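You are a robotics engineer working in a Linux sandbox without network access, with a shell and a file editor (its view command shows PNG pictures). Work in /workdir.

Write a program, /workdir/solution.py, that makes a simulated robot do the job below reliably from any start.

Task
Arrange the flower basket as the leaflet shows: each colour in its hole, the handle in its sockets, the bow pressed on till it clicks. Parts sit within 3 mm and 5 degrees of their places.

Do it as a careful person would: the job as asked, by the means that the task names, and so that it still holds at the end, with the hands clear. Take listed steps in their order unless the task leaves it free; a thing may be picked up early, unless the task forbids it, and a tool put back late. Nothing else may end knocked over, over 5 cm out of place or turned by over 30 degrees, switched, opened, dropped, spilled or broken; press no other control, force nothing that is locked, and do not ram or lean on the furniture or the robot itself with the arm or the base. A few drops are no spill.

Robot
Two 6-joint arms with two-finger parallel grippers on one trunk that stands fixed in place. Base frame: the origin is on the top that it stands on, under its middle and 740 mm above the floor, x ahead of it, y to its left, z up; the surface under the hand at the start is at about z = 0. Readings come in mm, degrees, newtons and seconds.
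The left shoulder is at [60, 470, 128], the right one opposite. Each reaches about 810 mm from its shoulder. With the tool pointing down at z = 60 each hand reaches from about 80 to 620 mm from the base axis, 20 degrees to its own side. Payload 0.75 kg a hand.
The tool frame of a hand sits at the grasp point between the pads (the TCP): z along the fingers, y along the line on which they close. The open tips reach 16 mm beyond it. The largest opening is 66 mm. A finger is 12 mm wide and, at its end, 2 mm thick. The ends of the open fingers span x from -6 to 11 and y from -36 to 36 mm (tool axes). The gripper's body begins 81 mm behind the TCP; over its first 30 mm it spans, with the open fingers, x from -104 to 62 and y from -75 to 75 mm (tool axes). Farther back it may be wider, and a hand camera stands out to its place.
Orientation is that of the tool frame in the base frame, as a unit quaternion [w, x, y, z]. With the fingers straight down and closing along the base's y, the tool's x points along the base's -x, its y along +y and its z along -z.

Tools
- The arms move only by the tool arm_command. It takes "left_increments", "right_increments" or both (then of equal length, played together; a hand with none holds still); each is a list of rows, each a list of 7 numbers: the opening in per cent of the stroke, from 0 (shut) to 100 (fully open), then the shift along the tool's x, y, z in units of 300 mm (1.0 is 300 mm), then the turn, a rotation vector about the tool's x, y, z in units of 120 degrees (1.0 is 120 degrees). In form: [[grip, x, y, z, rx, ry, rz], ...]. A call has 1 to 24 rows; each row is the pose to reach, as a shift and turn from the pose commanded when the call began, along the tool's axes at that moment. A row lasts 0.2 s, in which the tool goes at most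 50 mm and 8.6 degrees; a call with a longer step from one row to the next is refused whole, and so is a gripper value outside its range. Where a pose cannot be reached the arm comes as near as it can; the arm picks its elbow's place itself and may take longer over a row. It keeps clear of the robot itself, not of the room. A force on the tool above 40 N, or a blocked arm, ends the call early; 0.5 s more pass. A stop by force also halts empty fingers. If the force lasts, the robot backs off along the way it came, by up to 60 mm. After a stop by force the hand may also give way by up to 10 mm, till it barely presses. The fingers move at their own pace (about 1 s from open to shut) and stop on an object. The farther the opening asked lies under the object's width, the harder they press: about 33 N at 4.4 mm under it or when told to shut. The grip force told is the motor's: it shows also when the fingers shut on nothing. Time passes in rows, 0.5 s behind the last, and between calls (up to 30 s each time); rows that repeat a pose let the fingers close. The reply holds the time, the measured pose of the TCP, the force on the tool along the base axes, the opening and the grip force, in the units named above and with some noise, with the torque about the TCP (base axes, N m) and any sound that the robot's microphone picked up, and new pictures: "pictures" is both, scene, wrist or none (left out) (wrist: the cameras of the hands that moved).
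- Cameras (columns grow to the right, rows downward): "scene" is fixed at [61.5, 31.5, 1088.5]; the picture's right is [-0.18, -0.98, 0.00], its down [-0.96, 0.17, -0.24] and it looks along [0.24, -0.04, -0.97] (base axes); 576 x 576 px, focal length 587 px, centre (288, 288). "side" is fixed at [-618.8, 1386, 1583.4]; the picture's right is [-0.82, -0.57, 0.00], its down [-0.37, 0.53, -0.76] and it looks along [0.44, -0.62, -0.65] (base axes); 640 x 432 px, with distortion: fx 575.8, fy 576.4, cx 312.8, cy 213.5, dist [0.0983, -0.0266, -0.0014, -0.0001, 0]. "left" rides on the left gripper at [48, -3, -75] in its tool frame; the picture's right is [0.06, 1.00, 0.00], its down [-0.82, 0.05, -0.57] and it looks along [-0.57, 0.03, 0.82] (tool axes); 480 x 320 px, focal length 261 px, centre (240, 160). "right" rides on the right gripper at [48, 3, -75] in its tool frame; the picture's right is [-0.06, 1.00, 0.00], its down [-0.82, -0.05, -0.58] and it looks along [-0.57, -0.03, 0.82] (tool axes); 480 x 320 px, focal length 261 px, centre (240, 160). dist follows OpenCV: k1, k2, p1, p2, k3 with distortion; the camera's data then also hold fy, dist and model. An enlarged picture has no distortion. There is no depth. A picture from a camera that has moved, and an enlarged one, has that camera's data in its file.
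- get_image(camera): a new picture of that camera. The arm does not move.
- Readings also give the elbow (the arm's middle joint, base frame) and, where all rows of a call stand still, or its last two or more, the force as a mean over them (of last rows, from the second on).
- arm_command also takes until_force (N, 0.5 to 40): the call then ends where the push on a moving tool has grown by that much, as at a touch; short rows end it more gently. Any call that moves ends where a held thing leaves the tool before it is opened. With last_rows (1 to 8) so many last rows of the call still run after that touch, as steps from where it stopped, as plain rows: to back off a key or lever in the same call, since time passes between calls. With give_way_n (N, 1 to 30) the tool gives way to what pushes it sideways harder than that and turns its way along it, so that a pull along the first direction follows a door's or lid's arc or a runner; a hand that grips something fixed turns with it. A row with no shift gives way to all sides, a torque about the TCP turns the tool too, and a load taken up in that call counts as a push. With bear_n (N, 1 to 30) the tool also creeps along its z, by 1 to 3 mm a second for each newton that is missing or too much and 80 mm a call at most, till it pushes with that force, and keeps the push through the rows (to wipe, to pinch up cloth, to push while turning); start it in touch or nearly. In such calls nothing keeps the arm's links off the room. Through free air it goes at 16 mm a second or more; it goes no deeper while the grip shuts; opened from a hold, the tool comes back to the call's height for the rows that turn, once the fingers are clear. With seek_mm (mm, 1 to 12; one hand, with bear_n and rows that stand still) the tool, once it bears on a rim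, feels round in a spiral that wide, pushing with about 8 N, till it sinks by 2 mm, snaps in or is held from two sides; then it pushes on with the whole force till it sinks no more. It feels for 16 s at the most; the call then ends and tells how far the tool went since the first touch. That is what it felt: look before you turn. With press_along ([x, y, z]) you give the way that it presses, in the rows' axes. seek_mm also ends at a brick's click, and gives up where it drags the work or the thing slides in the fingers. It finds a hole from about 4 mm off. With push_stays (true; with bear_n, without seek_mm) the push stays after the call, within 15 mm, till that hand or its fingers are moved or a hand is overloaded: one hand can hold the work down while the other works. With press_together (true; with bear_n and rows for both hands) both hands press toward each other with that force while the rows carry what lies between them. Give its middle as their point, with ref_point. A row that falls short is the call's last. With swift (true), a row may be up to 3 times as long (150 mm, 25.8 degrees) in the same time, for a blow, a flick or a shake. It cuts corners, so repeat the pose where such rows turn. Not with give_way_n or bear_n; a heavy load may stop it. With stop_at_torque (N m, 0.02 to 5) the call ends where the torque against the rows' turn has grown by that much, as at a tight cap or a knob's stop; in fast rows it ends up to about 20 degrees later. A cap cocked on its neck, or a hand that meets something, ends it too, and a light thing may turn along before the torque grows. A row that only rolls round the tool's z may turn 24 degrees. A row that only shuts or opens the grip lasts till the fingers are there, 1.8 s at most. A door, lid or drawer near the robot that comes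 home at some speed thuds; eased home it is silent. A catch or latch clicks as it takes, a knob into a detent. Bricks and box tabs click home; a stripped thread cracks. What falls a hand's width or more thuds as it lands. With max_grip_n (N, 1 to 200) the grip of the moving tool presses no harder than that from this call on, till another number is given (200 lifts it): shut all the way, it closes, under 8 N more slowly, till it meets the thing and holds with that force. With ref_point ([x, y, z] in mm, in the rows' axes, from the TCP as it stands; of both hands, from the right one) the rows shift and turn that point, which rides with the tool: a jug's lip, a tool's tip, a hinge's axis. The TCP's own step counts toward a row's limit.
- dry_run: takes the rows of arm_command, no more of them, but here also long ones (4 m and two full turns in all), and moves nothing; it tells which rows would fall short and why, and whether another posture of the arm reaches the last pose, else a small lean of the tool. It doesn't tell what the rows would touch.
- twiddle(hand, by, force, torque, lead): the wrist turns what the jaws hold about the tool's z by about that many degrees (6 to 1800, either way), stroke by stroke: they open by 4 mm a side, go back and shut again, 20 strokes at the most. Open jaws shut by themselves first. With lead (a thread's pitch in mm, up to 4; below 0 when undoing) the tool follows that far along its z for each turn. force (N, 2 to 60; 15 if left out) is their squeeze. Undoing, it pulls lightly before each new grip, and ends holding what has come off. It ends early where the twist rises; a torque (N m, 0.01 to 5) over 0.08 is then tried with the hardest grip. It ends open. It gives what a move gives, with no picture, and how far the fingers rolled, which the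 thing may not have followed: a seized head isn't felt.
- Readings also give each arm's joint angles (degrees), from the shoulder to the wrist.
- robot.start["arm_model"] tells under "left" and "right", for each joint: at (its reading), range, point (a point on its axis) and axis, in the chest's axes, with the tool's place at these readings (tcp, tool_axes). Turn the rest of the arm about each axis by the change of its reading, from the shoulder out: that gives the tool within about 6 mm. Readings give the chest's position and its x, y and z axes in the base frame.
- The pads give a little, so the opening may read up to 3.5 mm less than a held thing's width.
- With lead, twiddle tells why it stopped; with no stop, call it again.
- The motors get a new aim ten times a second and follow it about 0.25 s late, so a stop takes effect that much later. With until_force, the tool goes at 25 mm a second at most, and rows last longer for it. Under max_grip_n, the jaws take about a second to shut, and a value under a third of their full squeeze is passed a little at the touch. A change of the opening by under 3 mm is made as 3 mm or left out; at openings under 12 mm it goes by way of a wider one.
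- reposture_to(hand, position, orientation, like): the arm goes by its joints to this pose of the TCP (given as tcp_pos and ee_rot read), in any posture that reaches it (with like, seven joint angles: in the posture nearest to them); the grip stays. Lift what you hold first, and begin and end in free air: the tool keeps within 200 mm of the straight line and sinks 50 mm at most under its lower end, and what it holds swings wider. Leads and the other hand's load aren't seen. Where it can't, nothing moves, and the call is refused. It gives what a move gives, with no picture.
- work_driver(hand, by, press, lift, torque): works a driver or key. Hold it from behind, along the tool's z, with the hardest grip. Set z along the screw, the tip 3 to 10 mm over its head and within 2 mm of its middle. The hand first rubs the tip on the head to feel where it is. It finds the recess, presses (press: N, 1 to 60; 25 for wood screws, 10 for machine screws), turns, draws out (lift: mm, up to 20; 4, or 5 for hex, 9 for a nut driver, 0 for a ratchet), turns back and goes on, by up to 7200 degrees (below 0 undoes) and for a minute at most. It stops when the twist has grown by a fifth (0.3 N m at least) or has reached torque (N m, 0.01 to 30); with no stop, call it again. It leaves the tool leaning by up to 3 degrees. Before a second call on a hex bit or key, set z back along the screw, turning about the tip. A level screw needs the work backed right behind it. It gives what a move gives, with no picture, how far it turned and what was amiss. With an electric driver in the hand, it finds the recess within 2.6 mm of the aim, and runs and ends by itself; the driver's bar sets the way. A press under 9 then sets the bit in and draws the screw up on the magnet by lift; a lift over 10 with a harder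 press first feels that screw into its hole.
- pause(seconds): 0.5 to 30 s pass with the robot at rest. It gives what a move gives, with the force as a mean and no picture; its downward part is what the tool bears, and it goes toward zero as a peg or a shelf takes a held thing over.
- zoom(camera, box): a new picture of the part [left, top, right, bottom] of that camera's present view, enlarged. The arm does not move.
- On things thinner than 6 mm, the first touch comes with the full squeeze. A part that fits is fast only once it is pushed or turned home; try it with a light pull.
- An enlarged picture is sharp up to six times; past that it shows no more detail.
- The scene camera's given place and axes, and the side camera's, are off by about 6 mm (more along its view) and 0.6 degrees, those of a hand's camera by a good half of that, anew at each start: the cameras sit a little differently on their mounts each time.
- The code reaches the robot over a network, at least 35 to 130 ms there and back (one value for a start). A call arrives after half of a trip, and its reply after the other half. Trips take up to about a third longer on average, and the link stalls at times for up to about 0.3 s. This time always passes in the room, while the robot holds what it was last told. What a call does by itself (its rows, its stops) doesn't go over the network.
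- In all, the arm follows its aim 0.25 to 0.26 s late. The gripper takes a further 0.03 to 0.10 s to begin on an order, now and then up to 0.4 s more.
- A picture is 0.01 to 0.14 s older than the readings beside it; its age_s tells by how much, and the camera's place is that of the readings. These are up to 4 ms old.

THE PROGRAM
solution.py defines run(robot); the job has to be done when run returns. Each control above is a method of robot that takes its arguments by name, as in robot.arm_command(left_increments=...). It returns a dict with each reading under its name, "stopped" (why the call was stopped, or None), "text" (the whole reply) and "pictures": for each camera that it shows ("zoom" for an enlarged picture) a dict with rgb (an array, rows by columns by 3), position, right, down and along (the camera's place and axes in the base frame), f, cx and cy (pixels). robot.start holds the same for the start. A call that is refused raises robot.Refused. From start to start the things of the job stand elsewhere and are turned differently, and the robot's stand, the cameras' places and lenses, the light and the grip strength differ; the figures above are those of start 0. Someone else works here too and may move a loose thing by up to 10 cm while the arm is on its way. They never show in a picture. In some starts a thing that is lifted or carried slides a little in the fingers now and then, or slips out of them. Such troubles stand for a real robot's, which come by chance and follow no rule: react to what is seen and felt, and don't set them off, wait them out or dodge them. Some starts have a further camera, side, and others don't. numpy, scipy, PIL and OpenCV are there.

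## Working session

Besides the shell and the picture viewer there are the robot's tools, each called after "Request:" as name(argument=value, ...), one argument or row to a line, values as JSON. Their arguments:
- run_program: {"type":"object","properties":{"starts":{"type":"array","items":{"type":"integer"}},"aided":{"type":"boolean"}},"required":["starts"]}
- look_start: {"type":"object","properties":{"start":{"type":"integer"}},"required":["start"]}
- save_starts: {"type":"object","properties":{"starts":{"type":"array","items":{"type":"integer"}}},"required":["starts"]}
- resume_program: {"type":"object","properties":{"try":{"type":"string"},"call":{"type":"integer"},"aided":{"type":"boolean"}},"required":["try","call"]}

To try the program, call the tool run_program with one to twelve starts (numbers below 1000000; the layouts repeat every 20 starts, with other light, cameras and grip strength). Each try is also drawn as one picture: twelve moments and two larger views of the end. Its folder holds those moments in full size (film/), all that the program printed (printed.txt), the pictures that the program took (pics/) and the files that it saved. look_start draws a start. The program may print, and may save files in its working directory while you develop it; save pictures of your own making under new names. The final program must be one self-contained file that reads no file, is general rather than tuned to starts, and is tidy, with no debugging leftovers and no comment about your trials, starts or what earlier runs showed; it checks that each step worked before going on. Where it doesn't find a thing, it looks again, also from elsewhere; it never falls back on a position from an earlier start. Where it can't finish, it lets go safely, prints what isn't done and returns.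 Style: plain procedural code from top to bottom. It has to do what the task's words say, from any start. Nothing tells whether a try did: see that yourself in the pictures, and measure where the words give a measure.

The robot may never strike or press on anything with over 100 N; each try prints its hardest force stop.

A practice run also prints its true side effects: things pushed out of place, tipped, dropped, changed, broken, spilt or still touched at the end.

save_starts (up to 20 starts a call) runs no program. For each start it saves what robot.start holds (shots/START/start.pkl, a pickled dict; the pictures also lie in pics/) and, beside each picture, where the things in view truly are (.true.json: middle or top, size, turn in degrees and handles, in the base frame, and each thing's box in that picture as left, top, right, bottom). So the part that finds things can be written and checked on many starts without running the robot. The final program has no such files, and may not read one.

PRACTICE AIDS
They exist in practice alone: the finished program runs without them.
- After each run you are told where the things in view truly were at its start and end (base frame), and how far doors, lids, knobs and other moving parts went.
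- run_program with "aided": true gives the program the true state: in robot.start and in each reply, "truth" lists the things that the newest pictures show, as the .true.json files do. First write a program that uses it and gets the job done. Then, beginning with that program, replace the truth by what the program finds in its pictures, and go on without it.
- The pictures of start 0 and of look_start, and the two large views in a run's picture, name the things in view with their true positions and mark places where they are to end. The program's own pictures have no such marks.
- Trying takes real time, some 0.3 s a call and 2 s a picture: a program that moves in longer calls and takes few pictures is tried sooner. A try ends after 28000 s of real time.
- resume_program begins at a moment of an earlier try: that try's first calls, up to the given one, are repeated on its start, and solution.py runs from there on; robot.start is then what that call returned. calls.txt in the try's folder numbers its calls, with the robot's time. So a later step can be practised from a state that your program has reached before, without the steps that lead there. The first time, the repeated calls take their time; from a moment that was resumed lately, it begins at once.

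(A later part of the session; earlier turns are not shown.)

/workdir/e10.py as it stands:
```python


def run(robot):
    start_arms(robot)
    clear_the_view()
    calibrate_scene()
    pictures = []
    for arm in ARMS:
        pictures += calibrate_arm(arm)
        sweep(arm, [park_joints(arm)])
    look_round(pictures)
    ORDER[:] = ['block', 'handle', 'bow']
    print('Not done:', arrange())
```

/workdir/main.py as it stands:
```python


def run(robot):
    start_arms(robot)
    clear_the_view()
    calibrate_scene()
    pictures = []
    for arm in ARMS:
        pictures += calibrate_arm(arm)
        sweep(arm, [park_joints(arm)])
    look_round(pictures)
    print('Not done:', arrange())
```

```bash
cd /workdir && ls && wc -l src/*.py main.py e10.py && cat build.sh && cat src/p0_base.py src/p1_motion.py
```

```text
all.txt
bak
both.sh
build.sh
colours.pkl
dev.py
dv.py
e1.py
e10.py
e2.py
e3.py
e4.py
e5.py
e6.py
e7.py
e8.py
e9.py
ed.py
explib.py
kin.py
lg
lib.py
main.py
mont.py
o1.txt
o2.txt
obs.pkl
pics
runs
shots
solution.py
src
start0
t1.py
t10.py
t11.py
t12.py
t13.py
t14.py
t15.py
t16.py
t17.py
t18.py
t19.py
t2.py
t20.py
t21.py
t22.py
t23.py
t24.py
t25.py
t3.py
t4.py
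t5.py
t6.py
t7.py
t8.py
t9.py
vis.py
   47 src/dev_hooks.py
  181 src/p0_base.py
  175 src/p1_motion.py
  218 src/p2_shapes.py
  425 src/p3_camera.py
  288 src/p4_seeing.py
  262 src/p5_planning.py
  399 src/p6_skills.py
   12 main.py
   13 e10.py
 2020 total
#!/bin/bash
# build.sh main.py : dev build
cd /workdir; cat src/p*.py src/dev_hooks.py > lib.py; cat lib.py "$1" > solution.py; python3 -c "import ast;ast.parse(open('solution.py').read())"
"""Arranges the flower basket as its leaflet shows.

All places are in the board frame: millimetres from the middle of the parts board, at table height.
The grid printed on the board calibrates the scene camera and both arms.
"""
import itertools

import cv2
import numpy as np
from scipy.sparse.csgraph import dijkstra
from scipy.spatial import ConvexHull
from scipy.spatial.transform import Rotation

ARMS = ('left', 'right')
SIDE = {'left': 1, 'right': -1}
OTHER = {'left': 'right', 'right': 'left'}
X, Y, Z = np.eye(3)
BOARD_Z = 6.0
BOARD_HALF = (150.0, 400.0)

STATE = {}
ARM = {}
THING = {}


class Trouble(Exception):
    """A step did not work."""


# ---------------------------------------------------------------- geometry

def unit(v):
    v = np.asarray(v, float)
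    return v / np.maximum(np.linalg.norm(v, axis=-1, keepdims=True), 1e-9)


def norm(v):
    return np.linalg.norm(v, axis=-1)


def turn(v):
    """Rotation matrix of a rotation vector in degrees."""
    return Rotation.from_rotvec(np.radians(v)).as_matrix()


def turn_of(R):
    return np.degrees(Rotation.from_matrix(R).as_rotvec())


def about(axis, deg):
    """Rotation matrices about the x (0), y (1) or z (2) axis."""
    c, s = np.cos(np.radians(deg)), np.sin(np.radians(deg))
    R = np.zeros(np.shape(deg) + (3, 3))
    i, j = (axis + 1) % 3, (axis + 2) % 3
    R[..., axis, axis] = 1
    R[..., i, i] = R[..., j, j] = c
    R[..., j, i], R[..., i, j] = s, -s
    return R


def angle(a, b):
    return np.degrees(np.arccos(np.clip((unit(a) * unit(b)).sum(-1), -1, 1)))


def swing(a, b):
    """The shortest rotation that takes direction a to direction b."""
    return turn(unit(np.cross(a, b)) * angle(a, b))


def tool_axes(z, y):
    """Tool orientation with the fingers along z, closing as nearly along y as can be."""
    z = unit(z)
    x = unit(np.cross(y, z))
    return np.stack([x, np.cross(z, x), z], -1)


def pointing(heading, lean):
    """Tool pointing down, with its hand camera looking along heading, leant that way by lean."""
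    return about(2, heading) @ about(1, 180.0 - np.asarray(lean))


def from_quat(q):
    return Rotation.from_quat([q[1], q[2], q[3], q[0]]).as_matrix()


def to_quat(R):
    return np.roll(Rotation.from_matrix(R).as_quat(), 1).tolist()


# ---------------------------------------------------------------- arm kinematics

UPPER, FORE, HAND = 305.85, 300.0, 199.75
BEND = 11.227
Q_LOW = np.array([-150.0, -85, 27, -150, 14, -168])
Q_HIGH = np.array([150.0, 62, 165, 150, 119, 168])
# Errors of an arm: joint zeros, camera place and turn, base place and turn, sag under weight.
ERROR_SIZE = np.array([1, 1, 1, 3, 3, 3, 3.5, 3.5, 3.5, .4, .4, .4, 20, 20, 3, .3, .3, 1.5, .08, .15, .4])


def chain(q):
    """Tool pose, joint points and joint axes, from the shoulder, for joint angles q."""
    q = np.asarray(q, float)
    A = about(2, q[..., 0])
    elbow = (A @ about(1, q[..., 1] + BEND))[..., 2] * UPPER
    B = A @ about(1, q[..., 1] + q[..., 2] - 90)
    wrist = elbow + B[..., 0] * FORE
    C = B @ about(0, q[..., 3])
    R = C @ about(1, q[..., 4]) @ about(0, q[..., 5]) @ about(1, 90.0)
    points = np.stack([0 * elbow, 0 * elbow, elbow, wrist, wrist, wrist], -2)
    axes = np.stack([A[..., 2], A[..., 1], A[..., 1], B[..., 0], C[..., 1], R[..., 2]], -2)
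    return wrist + R[..., 2] * HAND, R, points, axes


def solve_chain(p, R):
    w = p - R[..., 2] * HAND
    d = norm(w)
    at_shoulder = np.arccos(np.clip((UPPER ** 2 + d ** 2 - FORE ** 2) / (2 * UPPER * d), -1, 1))
    at_elbow = np.arccos(np.clip((UPPER ** 2 + FORE ** 2 - d ** 2) / (2 * UPPER * FORE), -1, 1))
    q0 = np.degrees(np.arctan2(w[..., 1], w[..., 0]))
    q1 = np.degrees(np.arctan2(norm(w[..., :2]), w[..., 2]) - at_shoulder) - BEND
    q2 = 180 - np.degrees(at_elbow) + BEND
    M = np.swapaxes(about(2, q0) @ about(1, q1 + q2 - 90), -1, -2) @ R @ about(1, -90.0)
    wrist = [np.arctan2(M[..., 1, 0], -M[..., 2, 0]), np.arccos(np.clip(M[..., 0, 0], -1, 1)),
             np.arctan2(M[..., 0, 1], M[..., 0, 2])]
    return np.stack([q0, q1, q2, *np.degrees(wrist)], -1)


def within_limits(q):
    return np.all((q > Q_LOW) & (q < Q_HIGH), -1)


def weight_torque(q):
    _, R, P, A = chain(q)
    masses = [(P[..., 2, :] / 2, 0.8, 2), ((P[..., 2, :] + P[..., 3, :]) / 2, 0.7, 3),
              (P[..., 3, :] + 90 * R[..., 2] - 10 * R[..., 0], 0.7, 6)]
    torque = np.zeros(np.shape(q))
    for centre, mass, joints in masses:
        torque[..., :joints] += (np.cross(centre[..., None, :] - P, -mass * Z) * A).sum(-1)[..., :joints]
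    return torque / 100


def joint_error(arm, q):
    e = ARM[arm]['error']
    return e[:6] + weight_torque(q) * [0, e[18], e[19], e[20], e[20], 0]


def true_chain(arm, q):
    """As chain, in the board frame and with the arm's calibrated errors."""
    e = ARM[arm]['error']
    p, R, P, A = chain(q + joint_error(arm, q))
    B = turn(e[15:18]) @ ARM[arm]['base'][1]
    base = ARM[arm]['base'][0] + e[12:15]
    return p @ B.T + base, B @ R, P @ B.T + base, A @ B.T


def joints_for(arm, p, R):
    """The joint readings at which the tool truly has this pose."""
    e = ARM[arm]['error']
    B = turn(e[15:18]) @ ARM[arm]['base'][1]
    q = solve_chain((p - ARM[arm]['base'][0] - e[12:15]) @ B, B.T @ R)
    return q - joint_error(arm, q - e[:6])


def pose(arm):
    return true_chain(arm, ARM[arm]['q'])[:2]


def read_joints(arm, reply):
    """Joint angles that agree best with all the readings."""
    s = SIDE[arm]
    told = np.array(reply[arm + '_joint angles'])[[0, 1, 3, 4, 5, 6]] * [-s, 1, 1, -s, 1, -s]
    p, R, P, A = chain(told)
    shoulder = ARM[arm]['shoulder']
    to_tool = np.radians(np.cross(A, p - P)).T
    to_elbow = np.radians(np.cross(A, P[2] - P)).T * [1, 1, 0, 0, 0, 0]
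    M = np.vstack([to_tool / 0.1, A.T / 0.06, to_elbow / 0.15, np.eye(6) / 0.05])
    b = np.r_[(reply[arm + '_tcp_pos'] - shoulder - p) / 0.1, turn_of(from_quat(reply[arm + '_ee_rot']) @ R.T) / 0.06,
              (reply[arm + '_elbow'] - shoulder - P[2]) / 0.15, np.zeros(6)]
    return told + np.linalg.lstsq(M, b, rcond=None)[0]


# ---------------------------------------------------------------- moving

STROKE = 66.0
SAG = np.array([0, 0.165, 0.2, 0.6, 0.2, 0])
FRICTION = np.array([0.3, 0.42, 0.5, 0.22, 0.15, 0.3])
FRICTION_BY_LOAD = np.array([0, 0.05, 0, 0, 0, 0])


def call(name, **arguments):
    reply = getattr(STATE['robot'], name)(**arguments)
    take_readings(reply)
    return reply


def take_readings(reply):
    for arm in ARMS:
        if reply.get(arm + '_tcp_pos') is not None:
            ARM[arm].update(q=read_joints(arm, reply), width=reply[arm + '_grip_width'],
                            force=np.array(reply[arm + '_force']))


def start_arms(robot):
    STATE['robot'] = robot
    start = robot.start
    for arm in ARMS:
        shoulder = np.array(start['arm_model'][arm]['point'][1]) + [0, 0, round(start['chest position'][2])]
        R = from_quat(start[arm + '_ee_rot'])
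        cam = camera(start['pictures'][arm])
        ARM[arm] = {'shoulder': shoulder, 'base': (shoulder, np.eye(3)), 'error': np.zeros(len(ERROR_SIZE)),
                    'mount': (R.T @ (cam['p'] - start[arm + '_tcp_pos']), R.T @ cam['R']), 'lens': (cam['f'], cam['c']),
                    'views': [], 'slack': np.zeros((2, 6)), 'opening': STROKE, 'load': None, 'way_back': None, 'sound': ''}
    take_readings(start)


def friction(q):
    return FRICTION + FRICTION_BY_LOAD * abs(weight_torque(q))


def lead(arm, q, way):
    """How far the soft joints' command must lie beyond q for them to arrive there, moving that way."""
    slack = ARM[arm]['slack']
    learnt = slack[0] * (1 - way) / 2 + slack[1] * (1 + way) / 2
    return -SAG * weight_torque(q) + way * friction(q) + learnt


def reset_aim(arm, q=None):
    """Gives the arm an absolute command, so that its commanded pose is known."""
    q = ARM[arm]['q'] if q is None else q
    aim = q + lead(arm, q, 0)
    p, R = chain(aim)[:2]
    call('reposture_to', hand=arm, position=(p + ARM[arm]['shoulder']).tolist(), orientation=to_quat(R))
    ARM[arm].update(aim=aim, aim_lost=False, pull=np.zeros(6))


def send(arm, aims, **options):
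    """Plays commanded joint angles as rows. True if nothing stopped them."""
    state = ARM[arm]
    for first in range(0, len(aims), 24):
        part = np.array(aims[first:first + 24])
        p0, R0 = chain(state['aim'])[:2]
        p, R = chain(part)[:2]
        grip = np.full((len(part), 1), 100 * state['opening'] / STROKE)
        rows = np.hstack([grip, (p - p0) @ R0 / 300, turn_of(R0.T @ R) / 120])
        reply = call('arm_command', **{arm + '_increments': rows.tolist()}, **options)
        state['sound'] += sounds_in(reply)
        for aim in part:
            state.update(aim=aim, pull=np.clip(state['pull'] + (aim - state['aim']) / friction(aim), -1, 1))
        if reply['stopped'] or 'bear_n' in options:
            state.update(aim=state['q'] + lead(arm, state['q'], 0), aim_lost=True, pull=np.zeros(6))
        if state['load'] and state['width'] < 0.5 * state['held_width']:
            name, state['load'] = state['load'][0], None
            del THING[name]
            raise Trouble('the ' + name + ' slipped out of the fingers')
        if reply['stopped']:
            return False
    return True


def sounds_in(reply):
    return ' '.join(line for line in reply['text'].lower().splitlines() if 'sound' in line or 'heard' in line)


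def follow(arm, path, learn=True):
    """Follows joint readings, one a row, making up for sag and friction."""
    state = ARM[arm]
    path = np.vstack([state['q'], path])
    index = np.arange(1, len(path))
    span = path[np.minimum(index + 1, len(path) - 1)] - path[np.maximum(index - 2, 0)]
    way = np.tanh(span / 0.04)
    aims = [state['aim']]
    for aim in path[1:] + lead(arm, path[1:], way):
        (p0, p1), (R0, R1) = chain([aims[-1], aim])[:2]
        steps = int(max(norm(p1 - p0) / 46, norm(turn_of(R0.T @ R1)) / 8.2)) + 1
        aims += list(np.linspace(aims[-1], aim, steps + 1)[1:])
    if not send(arm, aims[1:]):
        raise Trouble('the ' + arm + ' arm was stopped on its way')
    if learn:
        miss = np.clip(path[-1] - state['q'], -0.4, 0.4) * 0.35 * (abs(way[-1]) > 0.7)
        state['slack'] = np.clip(state['slack'] + miss * [way[-1] < 0, way[-1] > 0], -0.6, 0.6)


def eased(count):
    """Fractions of a way in count full steps, with shorter ones at its end."""
    steps = np.ones(int(np.ceil(count)) or 1)
    if count > 1.5:
        steps = np.r_[0.6, steps[1:], 0.45, 0.2]
    return np.cumsum(steps) / steps.sum()


def line(arm, p, R, step, learn=True):
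    """Moves the tool along a straight line, by step millimetres a row."""
    p0, R0 = pose(arm)
    spin = turn_of(R0.T @ R)
    t = eased(max(norm(p - p0) / step, norm(spin) / 5))[:, None]
    path = joints_for(arm, p0 + t * (p - p0), R0 @ turn(t * spin))
    if np.any(path < Q_LOW - 6) or np.any(path > Q_HIGH + 6):
        raise Trouble('a straight move lies out of reach')
    follow(arm, path, learn)


def nudge(arm, points, shifts, spin):
    """A small step that shifts these points, which ride with the tool, and turns the tool.

    A joint that turns back has to cross its dead zone, which is inexact, so such joints are spared where possible.
    """
    state = ARM[arm]
    tool, T, P, A = true_chain(arm, state['q'])
    weights = np.array([1, 1, 0.7]) / np.sqrt(len(points))
    M = np.vstack([np.radians(np.cross(A, tool + T @ point - P)).T * weights[:, None] for point in points] + [0.7 * A.T])
    b = np.r_[(shifts * weights).ravel(), 0.7 * spin]
    choices = []
    for used in map(np.array, itertools.product((0.0, 1.0), repeat=6)):
        step = used * np.linalg.solve((M * used).T @ (M * used) + 0.1 * np.eye(6), (M * used).T @ b)
        crossing = used * (np.sign(step) - state['pull'])
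        cost = norm(M @ step - b) ** 2 + 0.1 * step @ step + norm(0.05 * crossing * norm(M.T)) ** 2
        choices.append((cost, step + 0.8 * crossing * friction(state['q'])))
    step = min(choices, key=lambda choice: choice[0])[1]
    if not send(arm, [state['aim'] + step / max(1, abs(step).max() / 2.5)]):
        raise Trouble('the ' + arm + ' arm was stopped on its way')


def home_in(arm, p, R, points, way, step, within=None):
    """Comes down the way to a pose in small steps, then, if within is given, brings the points that near their places."""
    steps = None
    for count in itertools.count():
        tool, T = pose(arm)
        miss = tool + points @ T.T - p - points @ R.T
        height = miss.mean(0) @ way
        steps = steps or max(1, int(height / step + 0.7))
        if count >= steps and (not within or count >= steps + 3 or norm(miss * [1, 1, 0.5]).max() < within):
            note('home_in', count - steps, miss.ravel(), turn_of(T @ R.T))
            return
        down = np.clip(height / max(steps - count, 1.3 if within else 1), -step, 1.3 * step)
        nudge(arm, points, 0.65 * (height * way - miss) - down * way, 0.5 * turn_of(R @ T.T))


def set_opening(arm, width, **options):
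    ARM[arm]['opening'] = float(np.clip(width, 0, STROKE))
    send(arm, [ARM[arm]['aim']], **options)


def sweep(arm, waypoints, gaps_at=None):
    """Moves by the joints through the waypoints, slowly where the gaps to other things are small."""
    corners = np.vstack([ARM[arm]['q'], waypoints])
    dense = np.vstack([np.linspace(a, b, 50) for a, b in zip(corners, corners[1:])])
    p, R = chain(dense)[:2]
    cost = np.maximum(norm(np.diff(p, axis=0)) / 36, norm(turn_of(np.swapaxes(R[:-1], 1, 2) @ R[1:])) / 7)
    cost = np.maximum(cost, abs(np.diff(dense, axis=0)).max(1) / 9)
    if gaps_at:
        cost /= np.clip(gaps_at(dense[1:]) / 28, 0.15, 1)
    cost = np.r_[0, np.cumsum(cost + 1e-9)]
    t = eased(cost[-1]) * cost[-1]
    follow(arm, np.column_stack([np.interp(t, cost, column) for column in dense.T]))
```

```bash
cd /workdir && cat src/p2_shapes.py src/p3_camera.py
```

```text
# ---------------------------------------------------------------- the parts

# The holes of the stem block as the leaflet fills them: the near row from the left, then the far row.
HOLES = {'red': (-16, 48), 'yellow': (-16, 16), 'blue': (-16, -16), 'pink': (-16, -48),
         'white': (16, 48), 'purple': (16, 16), 'green': (16, -16), 'orange': (16, -48)}
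STEM = {name: 61.5 if x < 0 else 89.5 for name, (x, _) in HOLES.items()}
RACK_HOLES = [np.array([75.0, s * y, 38]) for s in (1, -1) for y in (165, 220, 275, 330)]
HOLE_DEPTH = 28.0
LINER_Z = 44.5
BLOCK_RISE = 18.5
SPAN, LEG, PIN, STUD_FOOT, STUD_TOP = 75.5, 139.0, 18.5, 5.0, 14.5
STAND = np.array([-35.0, -250, 29.5])
ARCH = [(0, 0), (20, -1), (35, -4.5), (45, -9.5), (55, -18.5), (62, -28.5), (69, -48.5), (73, -68.5), (SPAN, -95), (SPAN, -131)]
SLOPE = about(1, -54.4)


def box(middle, half, R=np.eye(3), radius=0.0):
    """A solid: a box, padded by radius."""
    return np.array(middle, float), R, np.array(half, float), radius


def rod(a, b, radius):
    a, b = np.array(a, float), np.array(b, float)
    return box((a + b) / 2, [0, 0, norm(b - a) / 2], tool_axes(b - a, [0.6, 0.64, 0.48]), radius)


def edge(a, b, step=6.0, radius=0.0):
    """Outline points (place, tangent, radius, facing). Seen from above, the thing lies to their right."""
    a, b = np.array(a, float), np.array(b, float)
    count = max(1, round(norm(b - a) / step))
    return [[*(a + (b - a) * (i + 0.5) / count), *unit(b - a), radius, 0, 0, 0] for i in range(count)]


def tube(a, b, radius, step=6.0):
    return edge(a, b, step, radius) + edge(b, a, step, radius)


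def rim(middle, radius, count, hole=False):
    spokes = about(2, np.arange(count) * 360 / count)
    return [[*(middle + radius * R[:, 0]), *(R[:, 1] if hole else -R[:, 1]), 0, 0, 0, 0] for R in spokes]


def ball(middle, radius, count, facing=(0, 0, 0)):
    i = np.arange(count) + 0.5
    height = 1 - 2 * i / count
    ways = np.column_stack([np.sqrt(1 - height ** 2) * np.cos(2.4 * i), np.sqrt(1 - height ** 2) * np.sin(2.4 * i), height])
    return [[*middle, *way, radius, *facing] for way in ways]


def loop(corners, step):
    return [point for a, b in zip(corners, corners[1:] + corners[:1]) for point in edge(a, b, step)]


def oblong(x, y):
    return [(x, y, 0), (x, -y, 0), (-x, -y, 0), (-x, y, 0)]


def flower_shape(name):
    """From the middle of the head, with the stem along -z."""
    tip = -STEM[name]
    stem = tube([0, 0, -14], [0, 0, -24], 4.45, 3) + tube([0, 0, -29], [0, 0, tip + 3], 2.3, 3)
    return {'solids': [box([0, 0, 0], [0, 0, 0], radius=11.5), rod([0, 0, -12], [0, 0, -22], 4.8), rod([0, 0, -24], [0, 0, tip + 2.5], 2.5)],
            'outline': [(name, 0.8, ball([0, 0, 0], 11.2, 30)), ('stem', 0.15, stem + ball([0, 0, tip + 1.6], 1.6, 20, -Z))]}


def block_shape():
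    """From the middle of its top, long along y."""
    holes = [point for x, y in HOLES.values() for point in rim(np.array([x, y, 0]), 2.8, 8, hole=True)]
    return {'solids': [box([0, 0, -18], [28, 65, 18])], 'outline': [('block', 0.15, holes), ('block', 0.3, loop(oblong(28, 65), 9))]}


def basket_shape():
    """From the middle of its liner's top, long along y."""
    t = np.radians(np.arange(0, 361, 22.5))
    wall = np.column_stack([51 * np.cbrt(np.cos(t)) * abs(np.cos(t)) ** 0.2, 92 * np.cbrt(np.sin(t)) * abs(np.sin(t)) ** 0.2, 0 * t - 13])
    walls = [box((a + b) / 2, [0, 21, norm(b - a) / 2], tool_axes(b - a, Z), 4.5) for a, b in zip(wall, wall[1:])]
    sockets = [point for s in (1, -1) for point in rim(s * SPAN * Y, 3.1, 14, hole=True)]
    return {'solids': walls + [box([0, 0, -20], [42, 80, 20])],
            'outline': [('liner', 0.3, sockets), ('liner', 0.4, loop(oblong(28.7, 65.7)[::-1], 9))]}


def handle_shape():
    """From the middle of the cane at its top, spanning along y."""
    spans = [([0, s * a[0], a[1]], [0, s * b[0], b[1]]) for s in (1, -1) for a, b in zip(ARCH, ARCH[1:])]
    solids = [rod(a, b, 5) for a, b in spans] + [rod([0, 0, 0], [0, 0, STUD_TOP - 2.5], 2.5)]
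    ends = tube([0, 0, STUD_FOOT + 1], [0, 0, STUD_TOP - 1], 2.5, 2) + ball([0, 0, STUD_TOP - 2], 2.2, 12, Z)
    for y in (SPAN, -SPAN):
        solids += [rod([0, y, -128], [0, y, 4 - LEG], 5.5), rod([0, y, -LEG], [0, y, 3 - LEG - PIN], 3)]
        ends += tube([0, y, 7 - LEG], [0, y, -LEG], 5.7, 2.5) + tube([0, y, -LEG - 2], [0, y, 2 - LEG - PIN], 2.8, 2)
        ends += ball([0, y, 2 - LEG - PIN], 2.1, 16, -Z)
    cane = [point for a, b in spans for point in tube(a, b, 4.7, 8)]
    return {'solids': solids, 'outline': [('handle', 0.5, cane), ('handle', 0.15, ends)]}


def bow_shape():
    """From the middle of the knot's underside, with the loops along y."""
    solids = [box([0, 0, 8], [2, 2, 3], radius=5)]
    loops = []
    for s in (1, -1):
        solids += [box([0, s * 13, 8], [1, 3, 1], radius=5), box([0, s * 23, 8], [7, 3, 3], radius=3.5)]
        corners = [(-s * 4.3, s * 8, 9), (-s * 10.8, s * 28.5, 9), (s * 10.8, s * 28.5, 9), (s * 4.3, s * 8, 9)]
        loops += [point for a, b in zip(corners, corners[1:]) for point in edge(a, b, 3.5)]
    return {'solids': solids, 'outline': [('bow', 0.6, loops), ('bow', 0.3, rim(15 * Z, 6.8, 16))]}


def leaflet_shape():
    """From the middle of its foot."""
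    left, right, up = np.array([0, 210, 2]), np.array([0, -210, 2]), 110 * SLOPE[:, 0]
    return {'solids': [box(SLOPE @ [160, 0, -30], [160, 212, 30], SLOPE, 4)],
            'outline': [('white', 1.0, edge(right, left, 14)), ('white', 1.0, edge(left, left + up, 8) + edge(right + up, right, 8))]}


SHAPE = {name: flower_shape(name) for name in HOLES}
SHAPE.update(block=block_shape(), basket=basket_shape(), handle=handle_shape(), bow=bow_shape(), leaflet=leaflet_shape())
FLOOR = [box([0, 0, -50], [2000, 2000, 50]), box([0, 0, 0], [*BOARD_HALF, BOARD_Z])]
FIXTURES = [box([75, s * 247.5, 19], [15, 100, 19]) for s in (1, -1)] + [box(STAND * [1, 1, 0.5], [15, 92, STAND[2] / 2])]

# A finger's section at each depth: z, least and most x, inner and outer face from the opening.
FINGER = np.array([[16.5, -1.5, 8, 0, 1.5], [0, -8, 11.5, 1.5, 9], [-20, -16, 15.5, 3.5, 19], [-38, -23, 21, 5.5, 27],
                   [-55, -29, 29, 7.5, 29], [-74, -21, 21, 8, 29]])
GRIPPER_BODY = ([[x, y, -91, 22] for x in (-18, 8) for y in range(-63, 64, 18)]
                + [[x, y, z, 28] for x, z in ((-78, -118), (-92, -110)) for y in (-6, 6)]
                + [[50, 0, -84, 17], [33, 0, -86, 12], [-52, 0, -122, 22], [-3, 0, -120, 42], [0, 0, -160, 46], [0, 0, -200, 44]])


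def finger_points(opening):
    """Points on the two fingers, in the tool frame."""
    points = []
    for z in (16.5, 12, 7, 1, -6, -14, -23, -33, -44, -55, -68):
        x0, x1, inner, outer = [np.interp(-z, -FINGER[:, 0], column) for column in FINGER.T[1:]]
        points += [[x, opening / 2 + y, z] for x in np.linspace(x0, x1, 3 if z > -10 else 4) for y in (inner, outer)]
    return np.array([points, np.array(points) * [1, -1, 1]])


def placed(solids, p, R):
    return [(p + R @ middle, R @ axes, half, radius) for middle, axes, half, radius in solids]


def as_spheres(solids):
    spheres = []
    for middle, R, half, radius in solids:
        steps = [np.linspace(-h, h, int(np.ceil(2 * h / (16 if half.min() > 10 else 9))) + 1) for h in half]
        spheres += [[*(middle + R @ point), radius] for point in itertools.product(*steps)]
    return np.array(spheres)


def where(name):
    """The pose of a thing, held or not."""
    for arm in ARMS:
        if ARM[arm]['load'] and ARM[arm]['load'][0] == name:
            p, R = pose(arm)
            return p + R @ ARM[arm]['load'][1], R @ ARM[arm]['load'][2]
    return THING[name]['p'], THING[name]['R']


# ---------------------------------------------------------------- keeping clear

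def arm_spheres(arm, q, opening, load=None):
    """Middles and radii of spheres that cover the arm, and what it holds, at each of the joint readings."""
    fingers = finger_points(opening).reshape(-1, 3)
    spheres = [np.column_stack([fingers, 0 * fingers[:, 0]]), GRIPPER_BODY]
    if load:
        spheres.append(as_spheres(placed(SHAPE[load[0]]['solids'], load[1], load[2])))
    spheres = np.vstack(spheres)
    p, R, P, _ = true_chain(arm, np.atleast_2d(q))
    links = [P[:, 2] + t * (P[:, k] - P[:, 2]) for k, parts in ((0, (0.15, 0.3, 0.45)), (3, np.arange(0, 0.9, 0.14))) for t in parts]
    middles = np.concatenate([p[:, None] + spheres[:, :3] @ np.swapaxes(R, 1, 2), np.stack(links, 1)], 1)
    return middles, np.r_[spheres[:, 3], np.full(len(links), 42.0)]


def arm_solids(arm, q=None, extra=0.0):
    p, R, P, _ = true_chain(arm, ARM[arm]['q'] if q is None else q)
    hand = [box([-5, 0, -90], [28, 72, 13], radius=5), rod([-80, 0, -116], [-90, 0, -112], 30), rod([-80, 0, -120], [48, 0, -86], 15),
            rod([0, 0, -120], [0, 0, -200], 42)]
    for y in (ARM[arm]['width'] / 2, -ARM[arm]['width'] / 2):
        out = np.sign(y)
        hand += [rod([3, y + out, 13], [2, y + 5 * out, -2], 4.5), rod([2, y + 6 * out, -6], [0, y + 12 * out, -25], 10),
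                 box([0, y + 18 * out, -52], [16, 1, 16], radius=11)]
    solids = placed(hand, p, R) + [rod(P[0], P[2], 40), rod(P[2], P[3], 38)]
    return [(middle, axes, half, radius + extra) for middle, axes, half, radius in solids]


def obstacles(but=()):
    """The solids of the fixtures and of all things, without the floor and the arms."""
    solids = FIXTURES + [rod(STATE['pole'], STATE['pole'] + 1000 * Z, 28), rod(STATE['pole'], STATE['pole'] + 30 * Z, 58)]
    for arm in ARMS:
        foot = ARM[arm]['base'][0] * [1, 1, 0]
        solids += [rod(foot, foot + 100 * Z, 68), box(foot, [70, 70, 0], radius=36)]
    for name in THING:
        if name not in but:
            solids += placed(SHAPE[name]['solids'], *where(name))
    return solids


def clearance(middles, radii, solids, enough=30.0):
    """The least gap between each set of spheres and the solids, if it is under enough."""
    gaps = np.full(len(middles), enough)
    if not len(middles):
        return gaps
    radii = np.broadcast_to(radii, middles.shape[1:2])
    low, high = middles.min(0) - radii[:, None], middles.max(0) + radii[:, None]
    for middle, R, half, radius in solids:
        size = abs(R) @ half + radius + enough
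        near = np.all((high > middle - size) & (low < middle + size), 1)
        if near.any():
            beyond = abs((middles[:, near] - middle) @ R) - half
            gap = np.sqrt((np.maximum(beyond, 0) ** 2).sum(-1)) + np.minimum(beyond.max(-1), 0) - radii[near]
            gaps = np.minimum(gaps, gap.min(1) - radius)
    return gaps


def in_sight(eyes, points, solids):
    """The gap that each line from an eye to a point leaves to the solids; its last few millimetres do not count."""
    eyes, points = np.broadcast_arrays(np.atleast_2d(eyes), np.atleast_2d(points))
    steps = 3 + np.arange(1, 44) ** 1.55
    way = unit(eyes - points)[:, None] * np.minimum(steps, norm(eyes - points)[:, None] - 25)[..., None]
    return clearance(points[:, None] + way, 0.0, solids, 10.0)

# ---------------------------------------------------------------- cameras

def camera(picture):
    u, _, v = np.linalg.svd(np.column_stack([picture['right'], picture['down'], picture['along']]))
    return {'p': np.array(picture['position'], float), 'R': u @ v, 'f': float(picture['f']),
            'c': np.array([picture['cx'], picture['cy']], float) - 0.5, 'rgb': np.asarray(picture['rgb'])}


def project(cam, points):
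    local = (np.asarray(points, float) - cam['p']) @ cam['R']
    return cam['c'] + cam['f'] * local[..., :2] / np.maximum(local[..., 2:], 1e-3)


def rays(cam, uv):
    d = (np.asarray(uv, float) - cam['c']) / cam['f']
    return np.concatenate([d, np.ones_like(d[..., :1])], -1) @ cam['R'].T


def on_level(cam, uv, z):
    d = rays(cam, uv)
    return cam['p'] + d * ((z - cam['p'][2]) / np.minimum(d[..., 2:], -1e-3))


def pixel_grid(cam):
    rows, columns = cam['rgb'].shape[:2]
    return np.stack(np.meshgrid(np.arange(columns), np.arange(rows)), -1).astype(float)


def in_picture(cam, uv, margin=1):
    return np.all((uv >= margin) & (uv <= np.array(cam['rgb'].shape[1::-1]) - 1 - margin), -1)


def sample(image, uv):
    flat = np.asarray(uv, np.float32).reshape(-1, 2)
    count = len(flat)
    flat = np.vstack([flat, np.zeros((-count % 512, 2), np.float32)]).reshape(-1, 512, 2)
    values = cv2.remap(image, flat, None, cv2.INTER_LINEAR, borderMode=cv2.BORDER_REPLICATE)
    return values.reshape((-1,) + image.shape[2:])[:count].reshape(np.shape(uv)[:-1] + image.shape[2:])


def disk(size):
    return cv2.getStructuringElement(cv2.MORPH_ELLIPSE, (int(size) | 1, int(size) | 1))


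def hand_camera(arm, q=None):
    """The true pose of a hand's camera, with its lens and no picture."""
    state = ARM[arm]
    q = state['q'] if q is None else q
    p, R = true_chain(arm, q)[:2]
    e = state['error']
    return {'p': p + R @ (state['mount'][0] + e[6:9]), 'R': R @ turn(e[9:12]) @ state['mount'][1],
            'f': state['lens'][0], 'c': state['lens'][1], 'name': arm, 'tool': (p, R), 'width': state['width'], 'q': q}


def placed_camera(name):
    return STATE['scene'] if name == 'scene' else hand_camera(name)


def with_picture(name, picture):
    seen = camera(picture)
    return dict(placed_camera(name), f=seen['f'], c=seen['c'], rgb=seen['rgb'], images={},
                arms={arm: ARM[arm]['q'] for arm in ARMS})


def finger_mask(cam, margin=1.2):
    """The pixels that a hand's own fingers may hide."""
    images = cam.setdefault('images', {})
    if margin not in images:
        images[margin] = mask = np.zeros(cam['rgb'].shape[:2], np.uint8)
        for points in finger_points(cam['width']) if cam['name'] != 'scene' else []:
            uv = project(cam, cam['tool'][0] + points[points[:, 2] > -50] @ cam['tool'][1].T)
            hull = cv2.convexHull(np.clip(uv, -9000, 9000).astype(np.int32))
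            cv2.fillConvexPoly(mask, hull, 1)
            cv2.polylines(mask, [hull], True, 1, int(2 * margin * cam['f'] / 100) + 1)
    return images[margin]


def look(name):
    return with_picture(name, call('get_image', camera=name)['pictures'][name])


def zoom(name, frame):
    return with_picture(name, call('zoom', camera=name, box=np.round(frame).astype(int).tolist())['pictures']['zoom'])


def look_closely(name, points, margin=10.0):
    """An enlarged picture that holds the points, with a margin in millimetres."""
    cam = placed_camera(name)
    size = 2 * cam['c'] + 1
    points = np.reshape(points, (-1, 3))
    uv = project(cam, points) + 0.5
    pad = (margin * cam['f'] / np.maximum((points - cam['p']) @ cam['R'][:, 2], 20))[:, None]
    low, high = np.clip((uv - pad).min(0), 0, size), np.clip((uv + pad).max(0), 0, size)
    half = size / 2 * np.clip(((high - low) / size).max(), 1 / 6, 1)
    middle = np.clip((low + high) / 2, half, size - half)
    return zoom(name, np.r_[middle - half, middle + half])


# ---------------------------------------------------------------- calibration by the board's grid
< truncated lines 318-327 >
...(cam, pixel_grid(cam), BOARD_Z)
    distance = norm(ground - cam['p'])
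    inside = (abs(ground[..., 0]) < 135 + margin) & (abs(ground[..., 1]) < 385 + margin)
    inside &= 20 * cam['f'] * (cam['p'][2] - BOARD_Z) / distance ** 2 > 7
    if inside.sum() < 2000:
        return np.zeros((0, 2)), np.zeros(0)
    width = cam['f'] / np.median(distance[inside]) * 0.5
    size = int(2 * np.ceil(1.5 + width) + 1)
    smooth = cv2.medianBlur(cam['rgb'], size + 2)
    light = np.log(smooth.astype(np.float32).mean(-1) + 4)
    tint = tints(smooth)
    grey = (tint[..., 0] < 0.3) & (tint[..., 0] > -0.65) & (abs(tint[..., 1]) < 0.14) & (light > 3.6) & (light < 5.4)
    usable = inside & (cv2.erode(grey.astype(np.uint8), disk(5)) > 0) & (finger_mask(cam, 6) == 0)
    usable &= cv2.morphologyEx(light, cv2.MORPH_GRADIENT, disk(size + 2)) < 0.16
    if usable.sum() < 1000:
        return np.zeros((0, 2)), np.zeros(0)
    ridge = cv2.GaussianBlur(np.log(cam['rgb'].astype(np.float32).mean(-1) + 4) - light, (0, 0), max(0.6, width / 2))
    ridge -= 0.5 * cv2.blur(ridge, (2 * size + 1, 2 * size + 1))
    noise = 1.48 * np.median(abs(ridge[usable] - np.median(ridge[usable])))
    v, u = np.nonzero(usable & (ridge > max(0.02, 2.8 * noise)))
    keep = slice(None, None, len(u) // 6000 + 1)
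    return np.column_stack([u, v])[keep].astype(float), np.minimum(ridge[v, u], 0.12)[keep]


def grid_fit(cam, uv, weight, widths=(3, 2, 1.5, 1, 0.7, 0.7, 0.7)):
    """Moves a camera till the points lie on grid lines. Returns it, its information and a score."""
    p, R = cam['p'], cam['R']
    local = rays(dict(cam, R=np.eye(3)), uv)
    damping = np.diag([1 / 25] * 3 + [1 / np.radians(2) ** 2] * 3)
    each = np.arange(len(uv))
    for width in widths:
        d = local @ R.T
        depth = (BOARD_Z - p[2]) / np.minimum(d[:, 2], -1e-3)
        reach = d * depth[:, None]
        ground = p + reach
        slope = np.concatenate([np.tile(np.eye(2), (len(d), 1, 1)), -(d[:, :2] / d[:, 2:])[..., None]], -1)
        size = np.hypot(norm((slope @ R)[..., :2]) * depth[:, None] / cam['f'], 0.3)
        off = ((ground[:, :2] + [0, 10]) % 20 - 10) / size
        nearer = abs(off).argmin(1)
        off, slope = off[each, nearer], slope[each, nearer] / size[each, nearer, None]
        J = np.hstack([slope, np.cross(reach, slope)])
        on_grid = (abs(ground[:, 0]) < 131.5) & (abs(ground[:, 1]) < 381.5)
        weighted = J.T * (1.25 * on_grid * weight / (1 + (off / width) ** 2) ** 2)
        information = weighted @ J
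        step = np.linalg.solve(information + damping, -weighted @ off)
        p, R = p + step[:3], turn(np.degrees(step[3:])) @ R
    score = np.average(np.exp(-off ** 2 / 2) - np.minimum(0.9, size.sum(1) / 8), weights=weight * on_grid + 1e-9)
    return dict(cam, p=p, R=R), information, score


def grid_search(cam, uv, weight, degrees, millimetres):
    """As grid_fit, for a camera that may be off by this much. It may end whole squares off."""
    ground = on_level(cam, uv, BOARD_Z)
    distance = norm(ground - cam['p'])
    spread = norm(ground - np.median(ground[distance <= np.percentile(distance, 70)], 0))
    order = np.argsort(spread)
    core = order[:max(300, (spread < 80).sum())]
    core = core[::len(core) // 600 + 1]
    d = rays(cam, uv[core])
    steps = np.arange(-(degrees // 1.5), degrees // 1.5 + 1) * 1.5
    height = cam['p'][2] - BOARD_Z
    count = millimetres // (0.025 * height)
    heights = height * (1 + 0.025 * np.arange(-count, count + 1))
    found = []
    for a, b in itertools.product(steps, steps):
        turns = about(2, steps) @ turn([a, b, 0])
        e = d @ np.swapaxes(turns, 1, 2)
        waves = np.exp(-0.1j * np.pi * heights[:, None, None, None] * e[..., :2] / e[..., 2:])
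        sums = np.einsum('hknj,n->hkj', waves, weight[core])
        strength = np.sqrt(abs(sums)).sum(-1)
        i, k = np.unravel_index(strength.argmax(), strength.shape)
        xy = [10, 0] - np.angle(sums[i, k]) * 10 / np.pi
        xy += 20 * np.round((cam['p'][:2] - xy) / 20)
        found.append((strength[i, k], dict(cam, p=np.r_[xy, heights[i] + BOARD_Z], R=turns[k] @ cam['R'])))
    fits = []
    for _, fit in sorted(found, key=lambda f: -f[0])[:4]:
        for radius in (90, 140):
            near = order[:max(300, (spread < radius).sum())]
            fit = grid_fit(fit, uv[near], weight[near], (3, 2, 1.5))[0]
        fits.append(grid_fit(fit, uv, weight))
    return max(fits, key=lambda f: f[2])


def outline_contrast(cam, tint, gap=4.0):
    """How sharply the tint changes across each of the board's two pairs of edges, as this camera would see them."""
    scores = []
    for axis in (0, 1):
        along = np.arange(-BOARD_HALF[1 - axis], BOARD_HALF[1 - axis], 4.0)
        total = 0.0
        for sign in (-1, 1):
            points = np.zeros((2, len(along), 3))
            points[..., 1 - axis] = along
            points[0, :, axis], points[0, :, 2] = sign * (BOARD_HALF[axis] - gap), BOARD_Z
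            points[1, :, axis] = sign * (BOARD_HALF[axis] + gap)
            uv = project(cam, points)
            inner, outer = sample(tint, uv)
            seen = in_picture(cam, uv).all(0) & (inner[:, 0] < 0.3)
            total += np.clip(outer[:, 0] - inner[:, 0], -0.4, 0.4)[seen].sum()
        scores.append(total)
    return np.array(scores)


def count_squares(views):
    """The shift by whole grid squares that fits the cameras to the board's outline, and the weaker contrast."""
    shifts = [np.array([i, j, 0]) for i in range(-60, 61, 20) for j in range(-60, 61, 20)]
    scores = 0
    for cam in views:
        tint = tints(cv2.GaussianBlur(cam['rgb'], (0, 0), 0.7))
        scores = scores + np.array([outline_contrast(dict(cam, p=cam['p'] + shift), tint) for shift in shifts])
    best = scores.sum(1).argmax()
    return shifts[best], scores[best].min()


def joined_points(cam, parts, margin):
    """The grid points of enlarged pictures, as pixels of cam."""
    points = [grid_points(part, margin) for part in parts]
    uv = [(found[0] - part['c']) * cam['f'] / part['f'] + cam['c'] for found, part in zip(points, parts)]
    return np.vstack(uv), np.concatenate([found[1] for found in points])


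def neutral_tint(colours):
    """The tint of a white thing, from colours of the bluish grey board."""
    return np.median(tints(colours), 0) + np.float32([0.08, 0.02])


def find_board(cam):
    """The board's middle and turn in the base frame, from a whole picture of the scene camera."""
    tint = tints(cv2.GaussianBlur(cam['rgb'], (0, 0), 0.7))[..., 0]
    xs, ys = np.arange(-50, 750, 2.0), np.arange(-720, 720, 2.0)
    plane = np.stack([*np.meshgrid(xs, ys, indexing='ij'), np.full((len(xs), len(ys)), 3.0)], -1)
    best = (-np.inf, None, None)
    for yaw in np.arange(-10, 10.1, 1.0):
        uv = project(cam, plane @ about(2, yaw).T)
        flat = sample(tint, uv)
        seen = in_picture(cam, uv)
        score = 0
        for axis, length in ((0, (401, 1)), (1, (1, 151))):
            rise = np.clip(np.roll(flat, -3, axis) - np.roll(flat, 3, axis), -0.4, 0.4) * seen
            rise = cv2.boxFilter(rise.astype(np.float32), -1, length, normalize=False, borderType=cv2.BORDER_CONSTANT)
            half = int(BOARD_HALF[axis] / 2)
            score = score + (np.roll(rise, -half, axis) - np.roll(rise, half, axis)) * (1 + axis)
        score = cv2.blur(score, (3, 3))[100:300, 220:500]
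        i, j = np.unravel_index(score.argmax(), score.shape)
        if score[i, j] > best[0]:
            best = (score[i, j], about(2, yaw) @ [xs[100 + i], ys[220 + j], 0], yaw)
    if best[0] < 100:
        raise Trouble('the parts board was not found')
    return best[1], best[2]


def calibrate_scene():
    """Places the scene camera and, roughly, the arms in the board frame."""
    cam = camera(call('get_image', camera='scene')['pictures']['scene'])
    middle, yaw = find_board(cam)
    B = about(2, -yaw)
    for arm in ARMS:
        ARM[arm]['base'] = (B @ (ARM[arm]['shoulder'] - middle), B)
    STATE['pole'] = B @ -middle
    STATE['scene'] = cam = dict(cam, p=B @ (cam['p'] - middle), R=B @ cam['R'], name='scene')
    views = [look_closely('scene', corners_of([0, y, BOARD_Z], [140, 140, 0]), 0) for y in (-270, 0, 270)]
    uv, weight = joined_points(views[0], views, 10)
    if len(uv) > 500:
        fit, _, score = grid_search(views[0], uv, weight, 1.5, 30)
        if score > 0.3:
            cam.update(p=fit['p'], R=fit['R'])
            cam['p'] = cam['p'] + count_squares([cam])[0]
    board = [[x, y, BOARD_Z] for x in range(-140, 141, 10) for y in range(-390, 391, 10)]
    STATE['neutral'] = {'scene': neutral_tint(sample(cam['rgb'], project(cam, board)))}


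def corners_of(middle, half):
    return np.asarray(middle, float) + np.array(list(itertools.product((-1, 1), repeat=3))) * half


def view_terms(arm, view):
    """By how much a measured camera pose differs from the arm's model, and how the errors would move it."""
    q, p, R, _ = view
    cam = hand_camera(arm, q)
    _, tool, P, A = true_chain(arm, q)

    def spins(axes, points):
        return np.radians(np.hstack([np.cross(axes, cam['p'] - points), axes]))

    def shifts(axes):
        return np.hstack([axes, 0 * axes])

    joints = spins(A, P)
    sag = joints * weight_torque(q)[:, None]
    J = np.vstack([joints, shifts(tool.T), spins(tool.T, cam['p']), shifts(np.eye(3)), spins(np.eye(3), P[0]),
                   sag[1], sag[2], sag[3] + sag[4]]).T
    return np.r_[p - cam['p'], np.radians(turn_of(R @ cam['R'].T))], J


def fit_arm(arm, rounds=1):
    """Fits the arm's errors to all its views; later views count for more."""
    state = ARM[arm]
    for _ in range(rounds):
        H = np.diag(1 / ERROR_SIZE ** 2)
        g = -H @ state['error']
        for age, view in enumerate(reversed(state['views'])):
            miss, J = view_terms(arm, view)
            weight = view[3] / (1 + miss @ view[3] @ miss / (30 if rounds == 1 else 1e4)) * (0.25 + 0.75 * 0.8 ** age)
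            H += J.T @ weight @ J
            g += J.T @ weight @ miss
        state['error'] = state['error'] + np.linalg.solve(H, g)
    state['spread'] = np.linalg.inv(H)


def with_grid(cam, margin):
    """A hand's whole picture with its grid points, from enlarged parts of it where it is too blurred."""
    cam['grid'] = grid_points(cam, margin)
    if len(cam['grid'][0]) < 2500:
        frames = [0, 0, 240, 160], [240, 0, 480, 160], [120, 110, 360, 270]
        cam['grid'] = joined_points(cam, [zoom(cam['name'], frame) for frame in frames], margin)
    return cam


def replaced(cam):
    """A hand's earlier picture, placed by the present calibration."""
    now = hand_camera(cam['name'], cam['q'])
    return dict(cam, p=now['p'], R=now['R'], tool=now['tool'], images={})


def grid_view(cam, fit, information, score):
    """What a grid fit tells about the arm, or None if it is poor or at odds with a good calibration."""
    state = ARM[cam['name']]
    doubt = np.linalg.inv(16 * information + 1e-6 * np.eye(6)) + np.diag([0.2 ** 2] * 3 + [np.radians(0.05) ** 2] * 3)
    view = (cam['q'], fit['p'], fit['R'], np.linalg.inv(doubt))
    if len(state['views']) >= 5:
        miss, J = view_terms(cam['name'], view)
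        if miss @ np.linalg.solve(doubt + J @ state['spread'] @ J.T, miss) > 250:
            return None
    return view if score > 0.3 else None


def learn_from(cam):
    """Adds a hand's picture of the grid to its arm's calibration. True if the picture was of use."""
    state = ARM[cam['name']]
    uv, weight = cam['grid']
    if len(uv) < 400:
        return False
    fit = cam
    if not state['views']:
        fit = grid_search(cam, uv, weight, 10.5, 20)[0]
        shift, contrast = count_squares([fit])
        if contrast < 3:
            return False
        fit = dict(fit, p=fit['p'] + shift)
    elif len(state['views']) < 5:
        fit = grid_search(cam, uv, weight, 3, 8)[0]
        fit = dict(fit, p=fit['p'] + 20 * np.round((cam['p'] - fit['p']) / 20) * [1, 1, 0])
    view = grid_view(cam, *grid_fit(fit, uv, weight))
    if view:
        state['views'] = state['views'][:12] + state['views'][12:][-25:] + [view]
        fit_arm(cam['name'], 3 if len(state['views']) <= 5 else 1)
    return bool(view)


def look_by_hand(arm):
    """A whole picture of a hand's camera, which also keeps the calibration fresh."""
    cam = look(arm)
    cam['grid'] = grid_points(cam, 10)
    if len(cam['grid'][0]) > 1200:
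        learn_from(cam)
    return replaced(cam)


# Tool poses of the left hand, high above all things: x, y, z, heading and lean.
CORNER_VIEWS = [(-20, 300, 235, -10, -10), (-40, 330, 245, 10, -15), (20, 300, 240, 50, -10), (40, 290, 235, 110, -10)]
FURTHER_VIEWS = [(-30, 250, 235, -45, -20), (-70, 130, 225, -80, -5), (-50, 60, 225, -60, 15), (-80, 150, 225, -10, -10),
                 (0, 200, 235, -140, -15), (30, 300, 240, -160, 0), (0, 320, 240, -90, -25), (-20, 260, 235, 0, -20),
                 (-20, 230, 235, 60, -10), (-50, 330, 240, 10, 0)]


def calibrate_arm(arm):
    """Shows the hand's camera the board from many postures, high above all things. Returns the pictures."""
    s, state = SIDE[arm], ARM[arm]
    for attempt in range(3):
        state.update(views=[], error=0 * ERROR_SIZE)
        pictures = []
        for x, y, z, heading, lean in CORNER_VIEWS[attempt:] + FURTHER_VIEWS:
            q = joints_for(arm, np.array([x, s * y, z]), pointing(s * heading, lean))
            if within_limits(q) and bool(state['views']) != ((x, y, z, heading, lean) in CORNER_VIEWS):
                sweep(arm, [q])
                pictures.append(with_grid(look(arm), 10 if state['views'] else 60))
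                learn_from(pictures[-1])
        if len(state['views']) < 5:
            continue
        for _ in range(2):
            fit_arm(arm)
            state['error'][12:15] += count_squares(map(replaced, pictures))[0]
            views = [grid_view(cam, *grid_fit(replaced(cam), *cam['grid'])) for cam in pictures if len(cam['grid'][0]) > 400]
            state['views'] = [view for view in views if view]
        if len(state['views']) >= 7:
            fit_arm(arm)
            STATE['neutral'][arm] = neutral_tint(np.vstack([sample(cv2.medianBlur(cam['rgb'], 9), cam['grid'][0]) for cam in pictures
                                                            if len(cam['grid'][0])]))
            return [replaced(cam) for cam in pictures]
    raise Trouble('the ' + arm + ' arm could not be calibrated on the board')


PARK = np.array([12.0, -24, 104, 0, 85, 0])


def park_joints(arm):
    return PARK * [SIDE[arm], 1, 1, 1, 1, 1]


def clear_the_view():
    """Lifts both hands and swings them out beside the board."""
    for arm in ARMS:
        p, R = chain(ARM[arm]['q'])[:2]
        high = solve_chain(p * [0.93, 0.93, 0] + Z * max(p[2], 140), R)
        reset_aim(arm, high)
        sweep(arm, [park_joints(arm)])
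```

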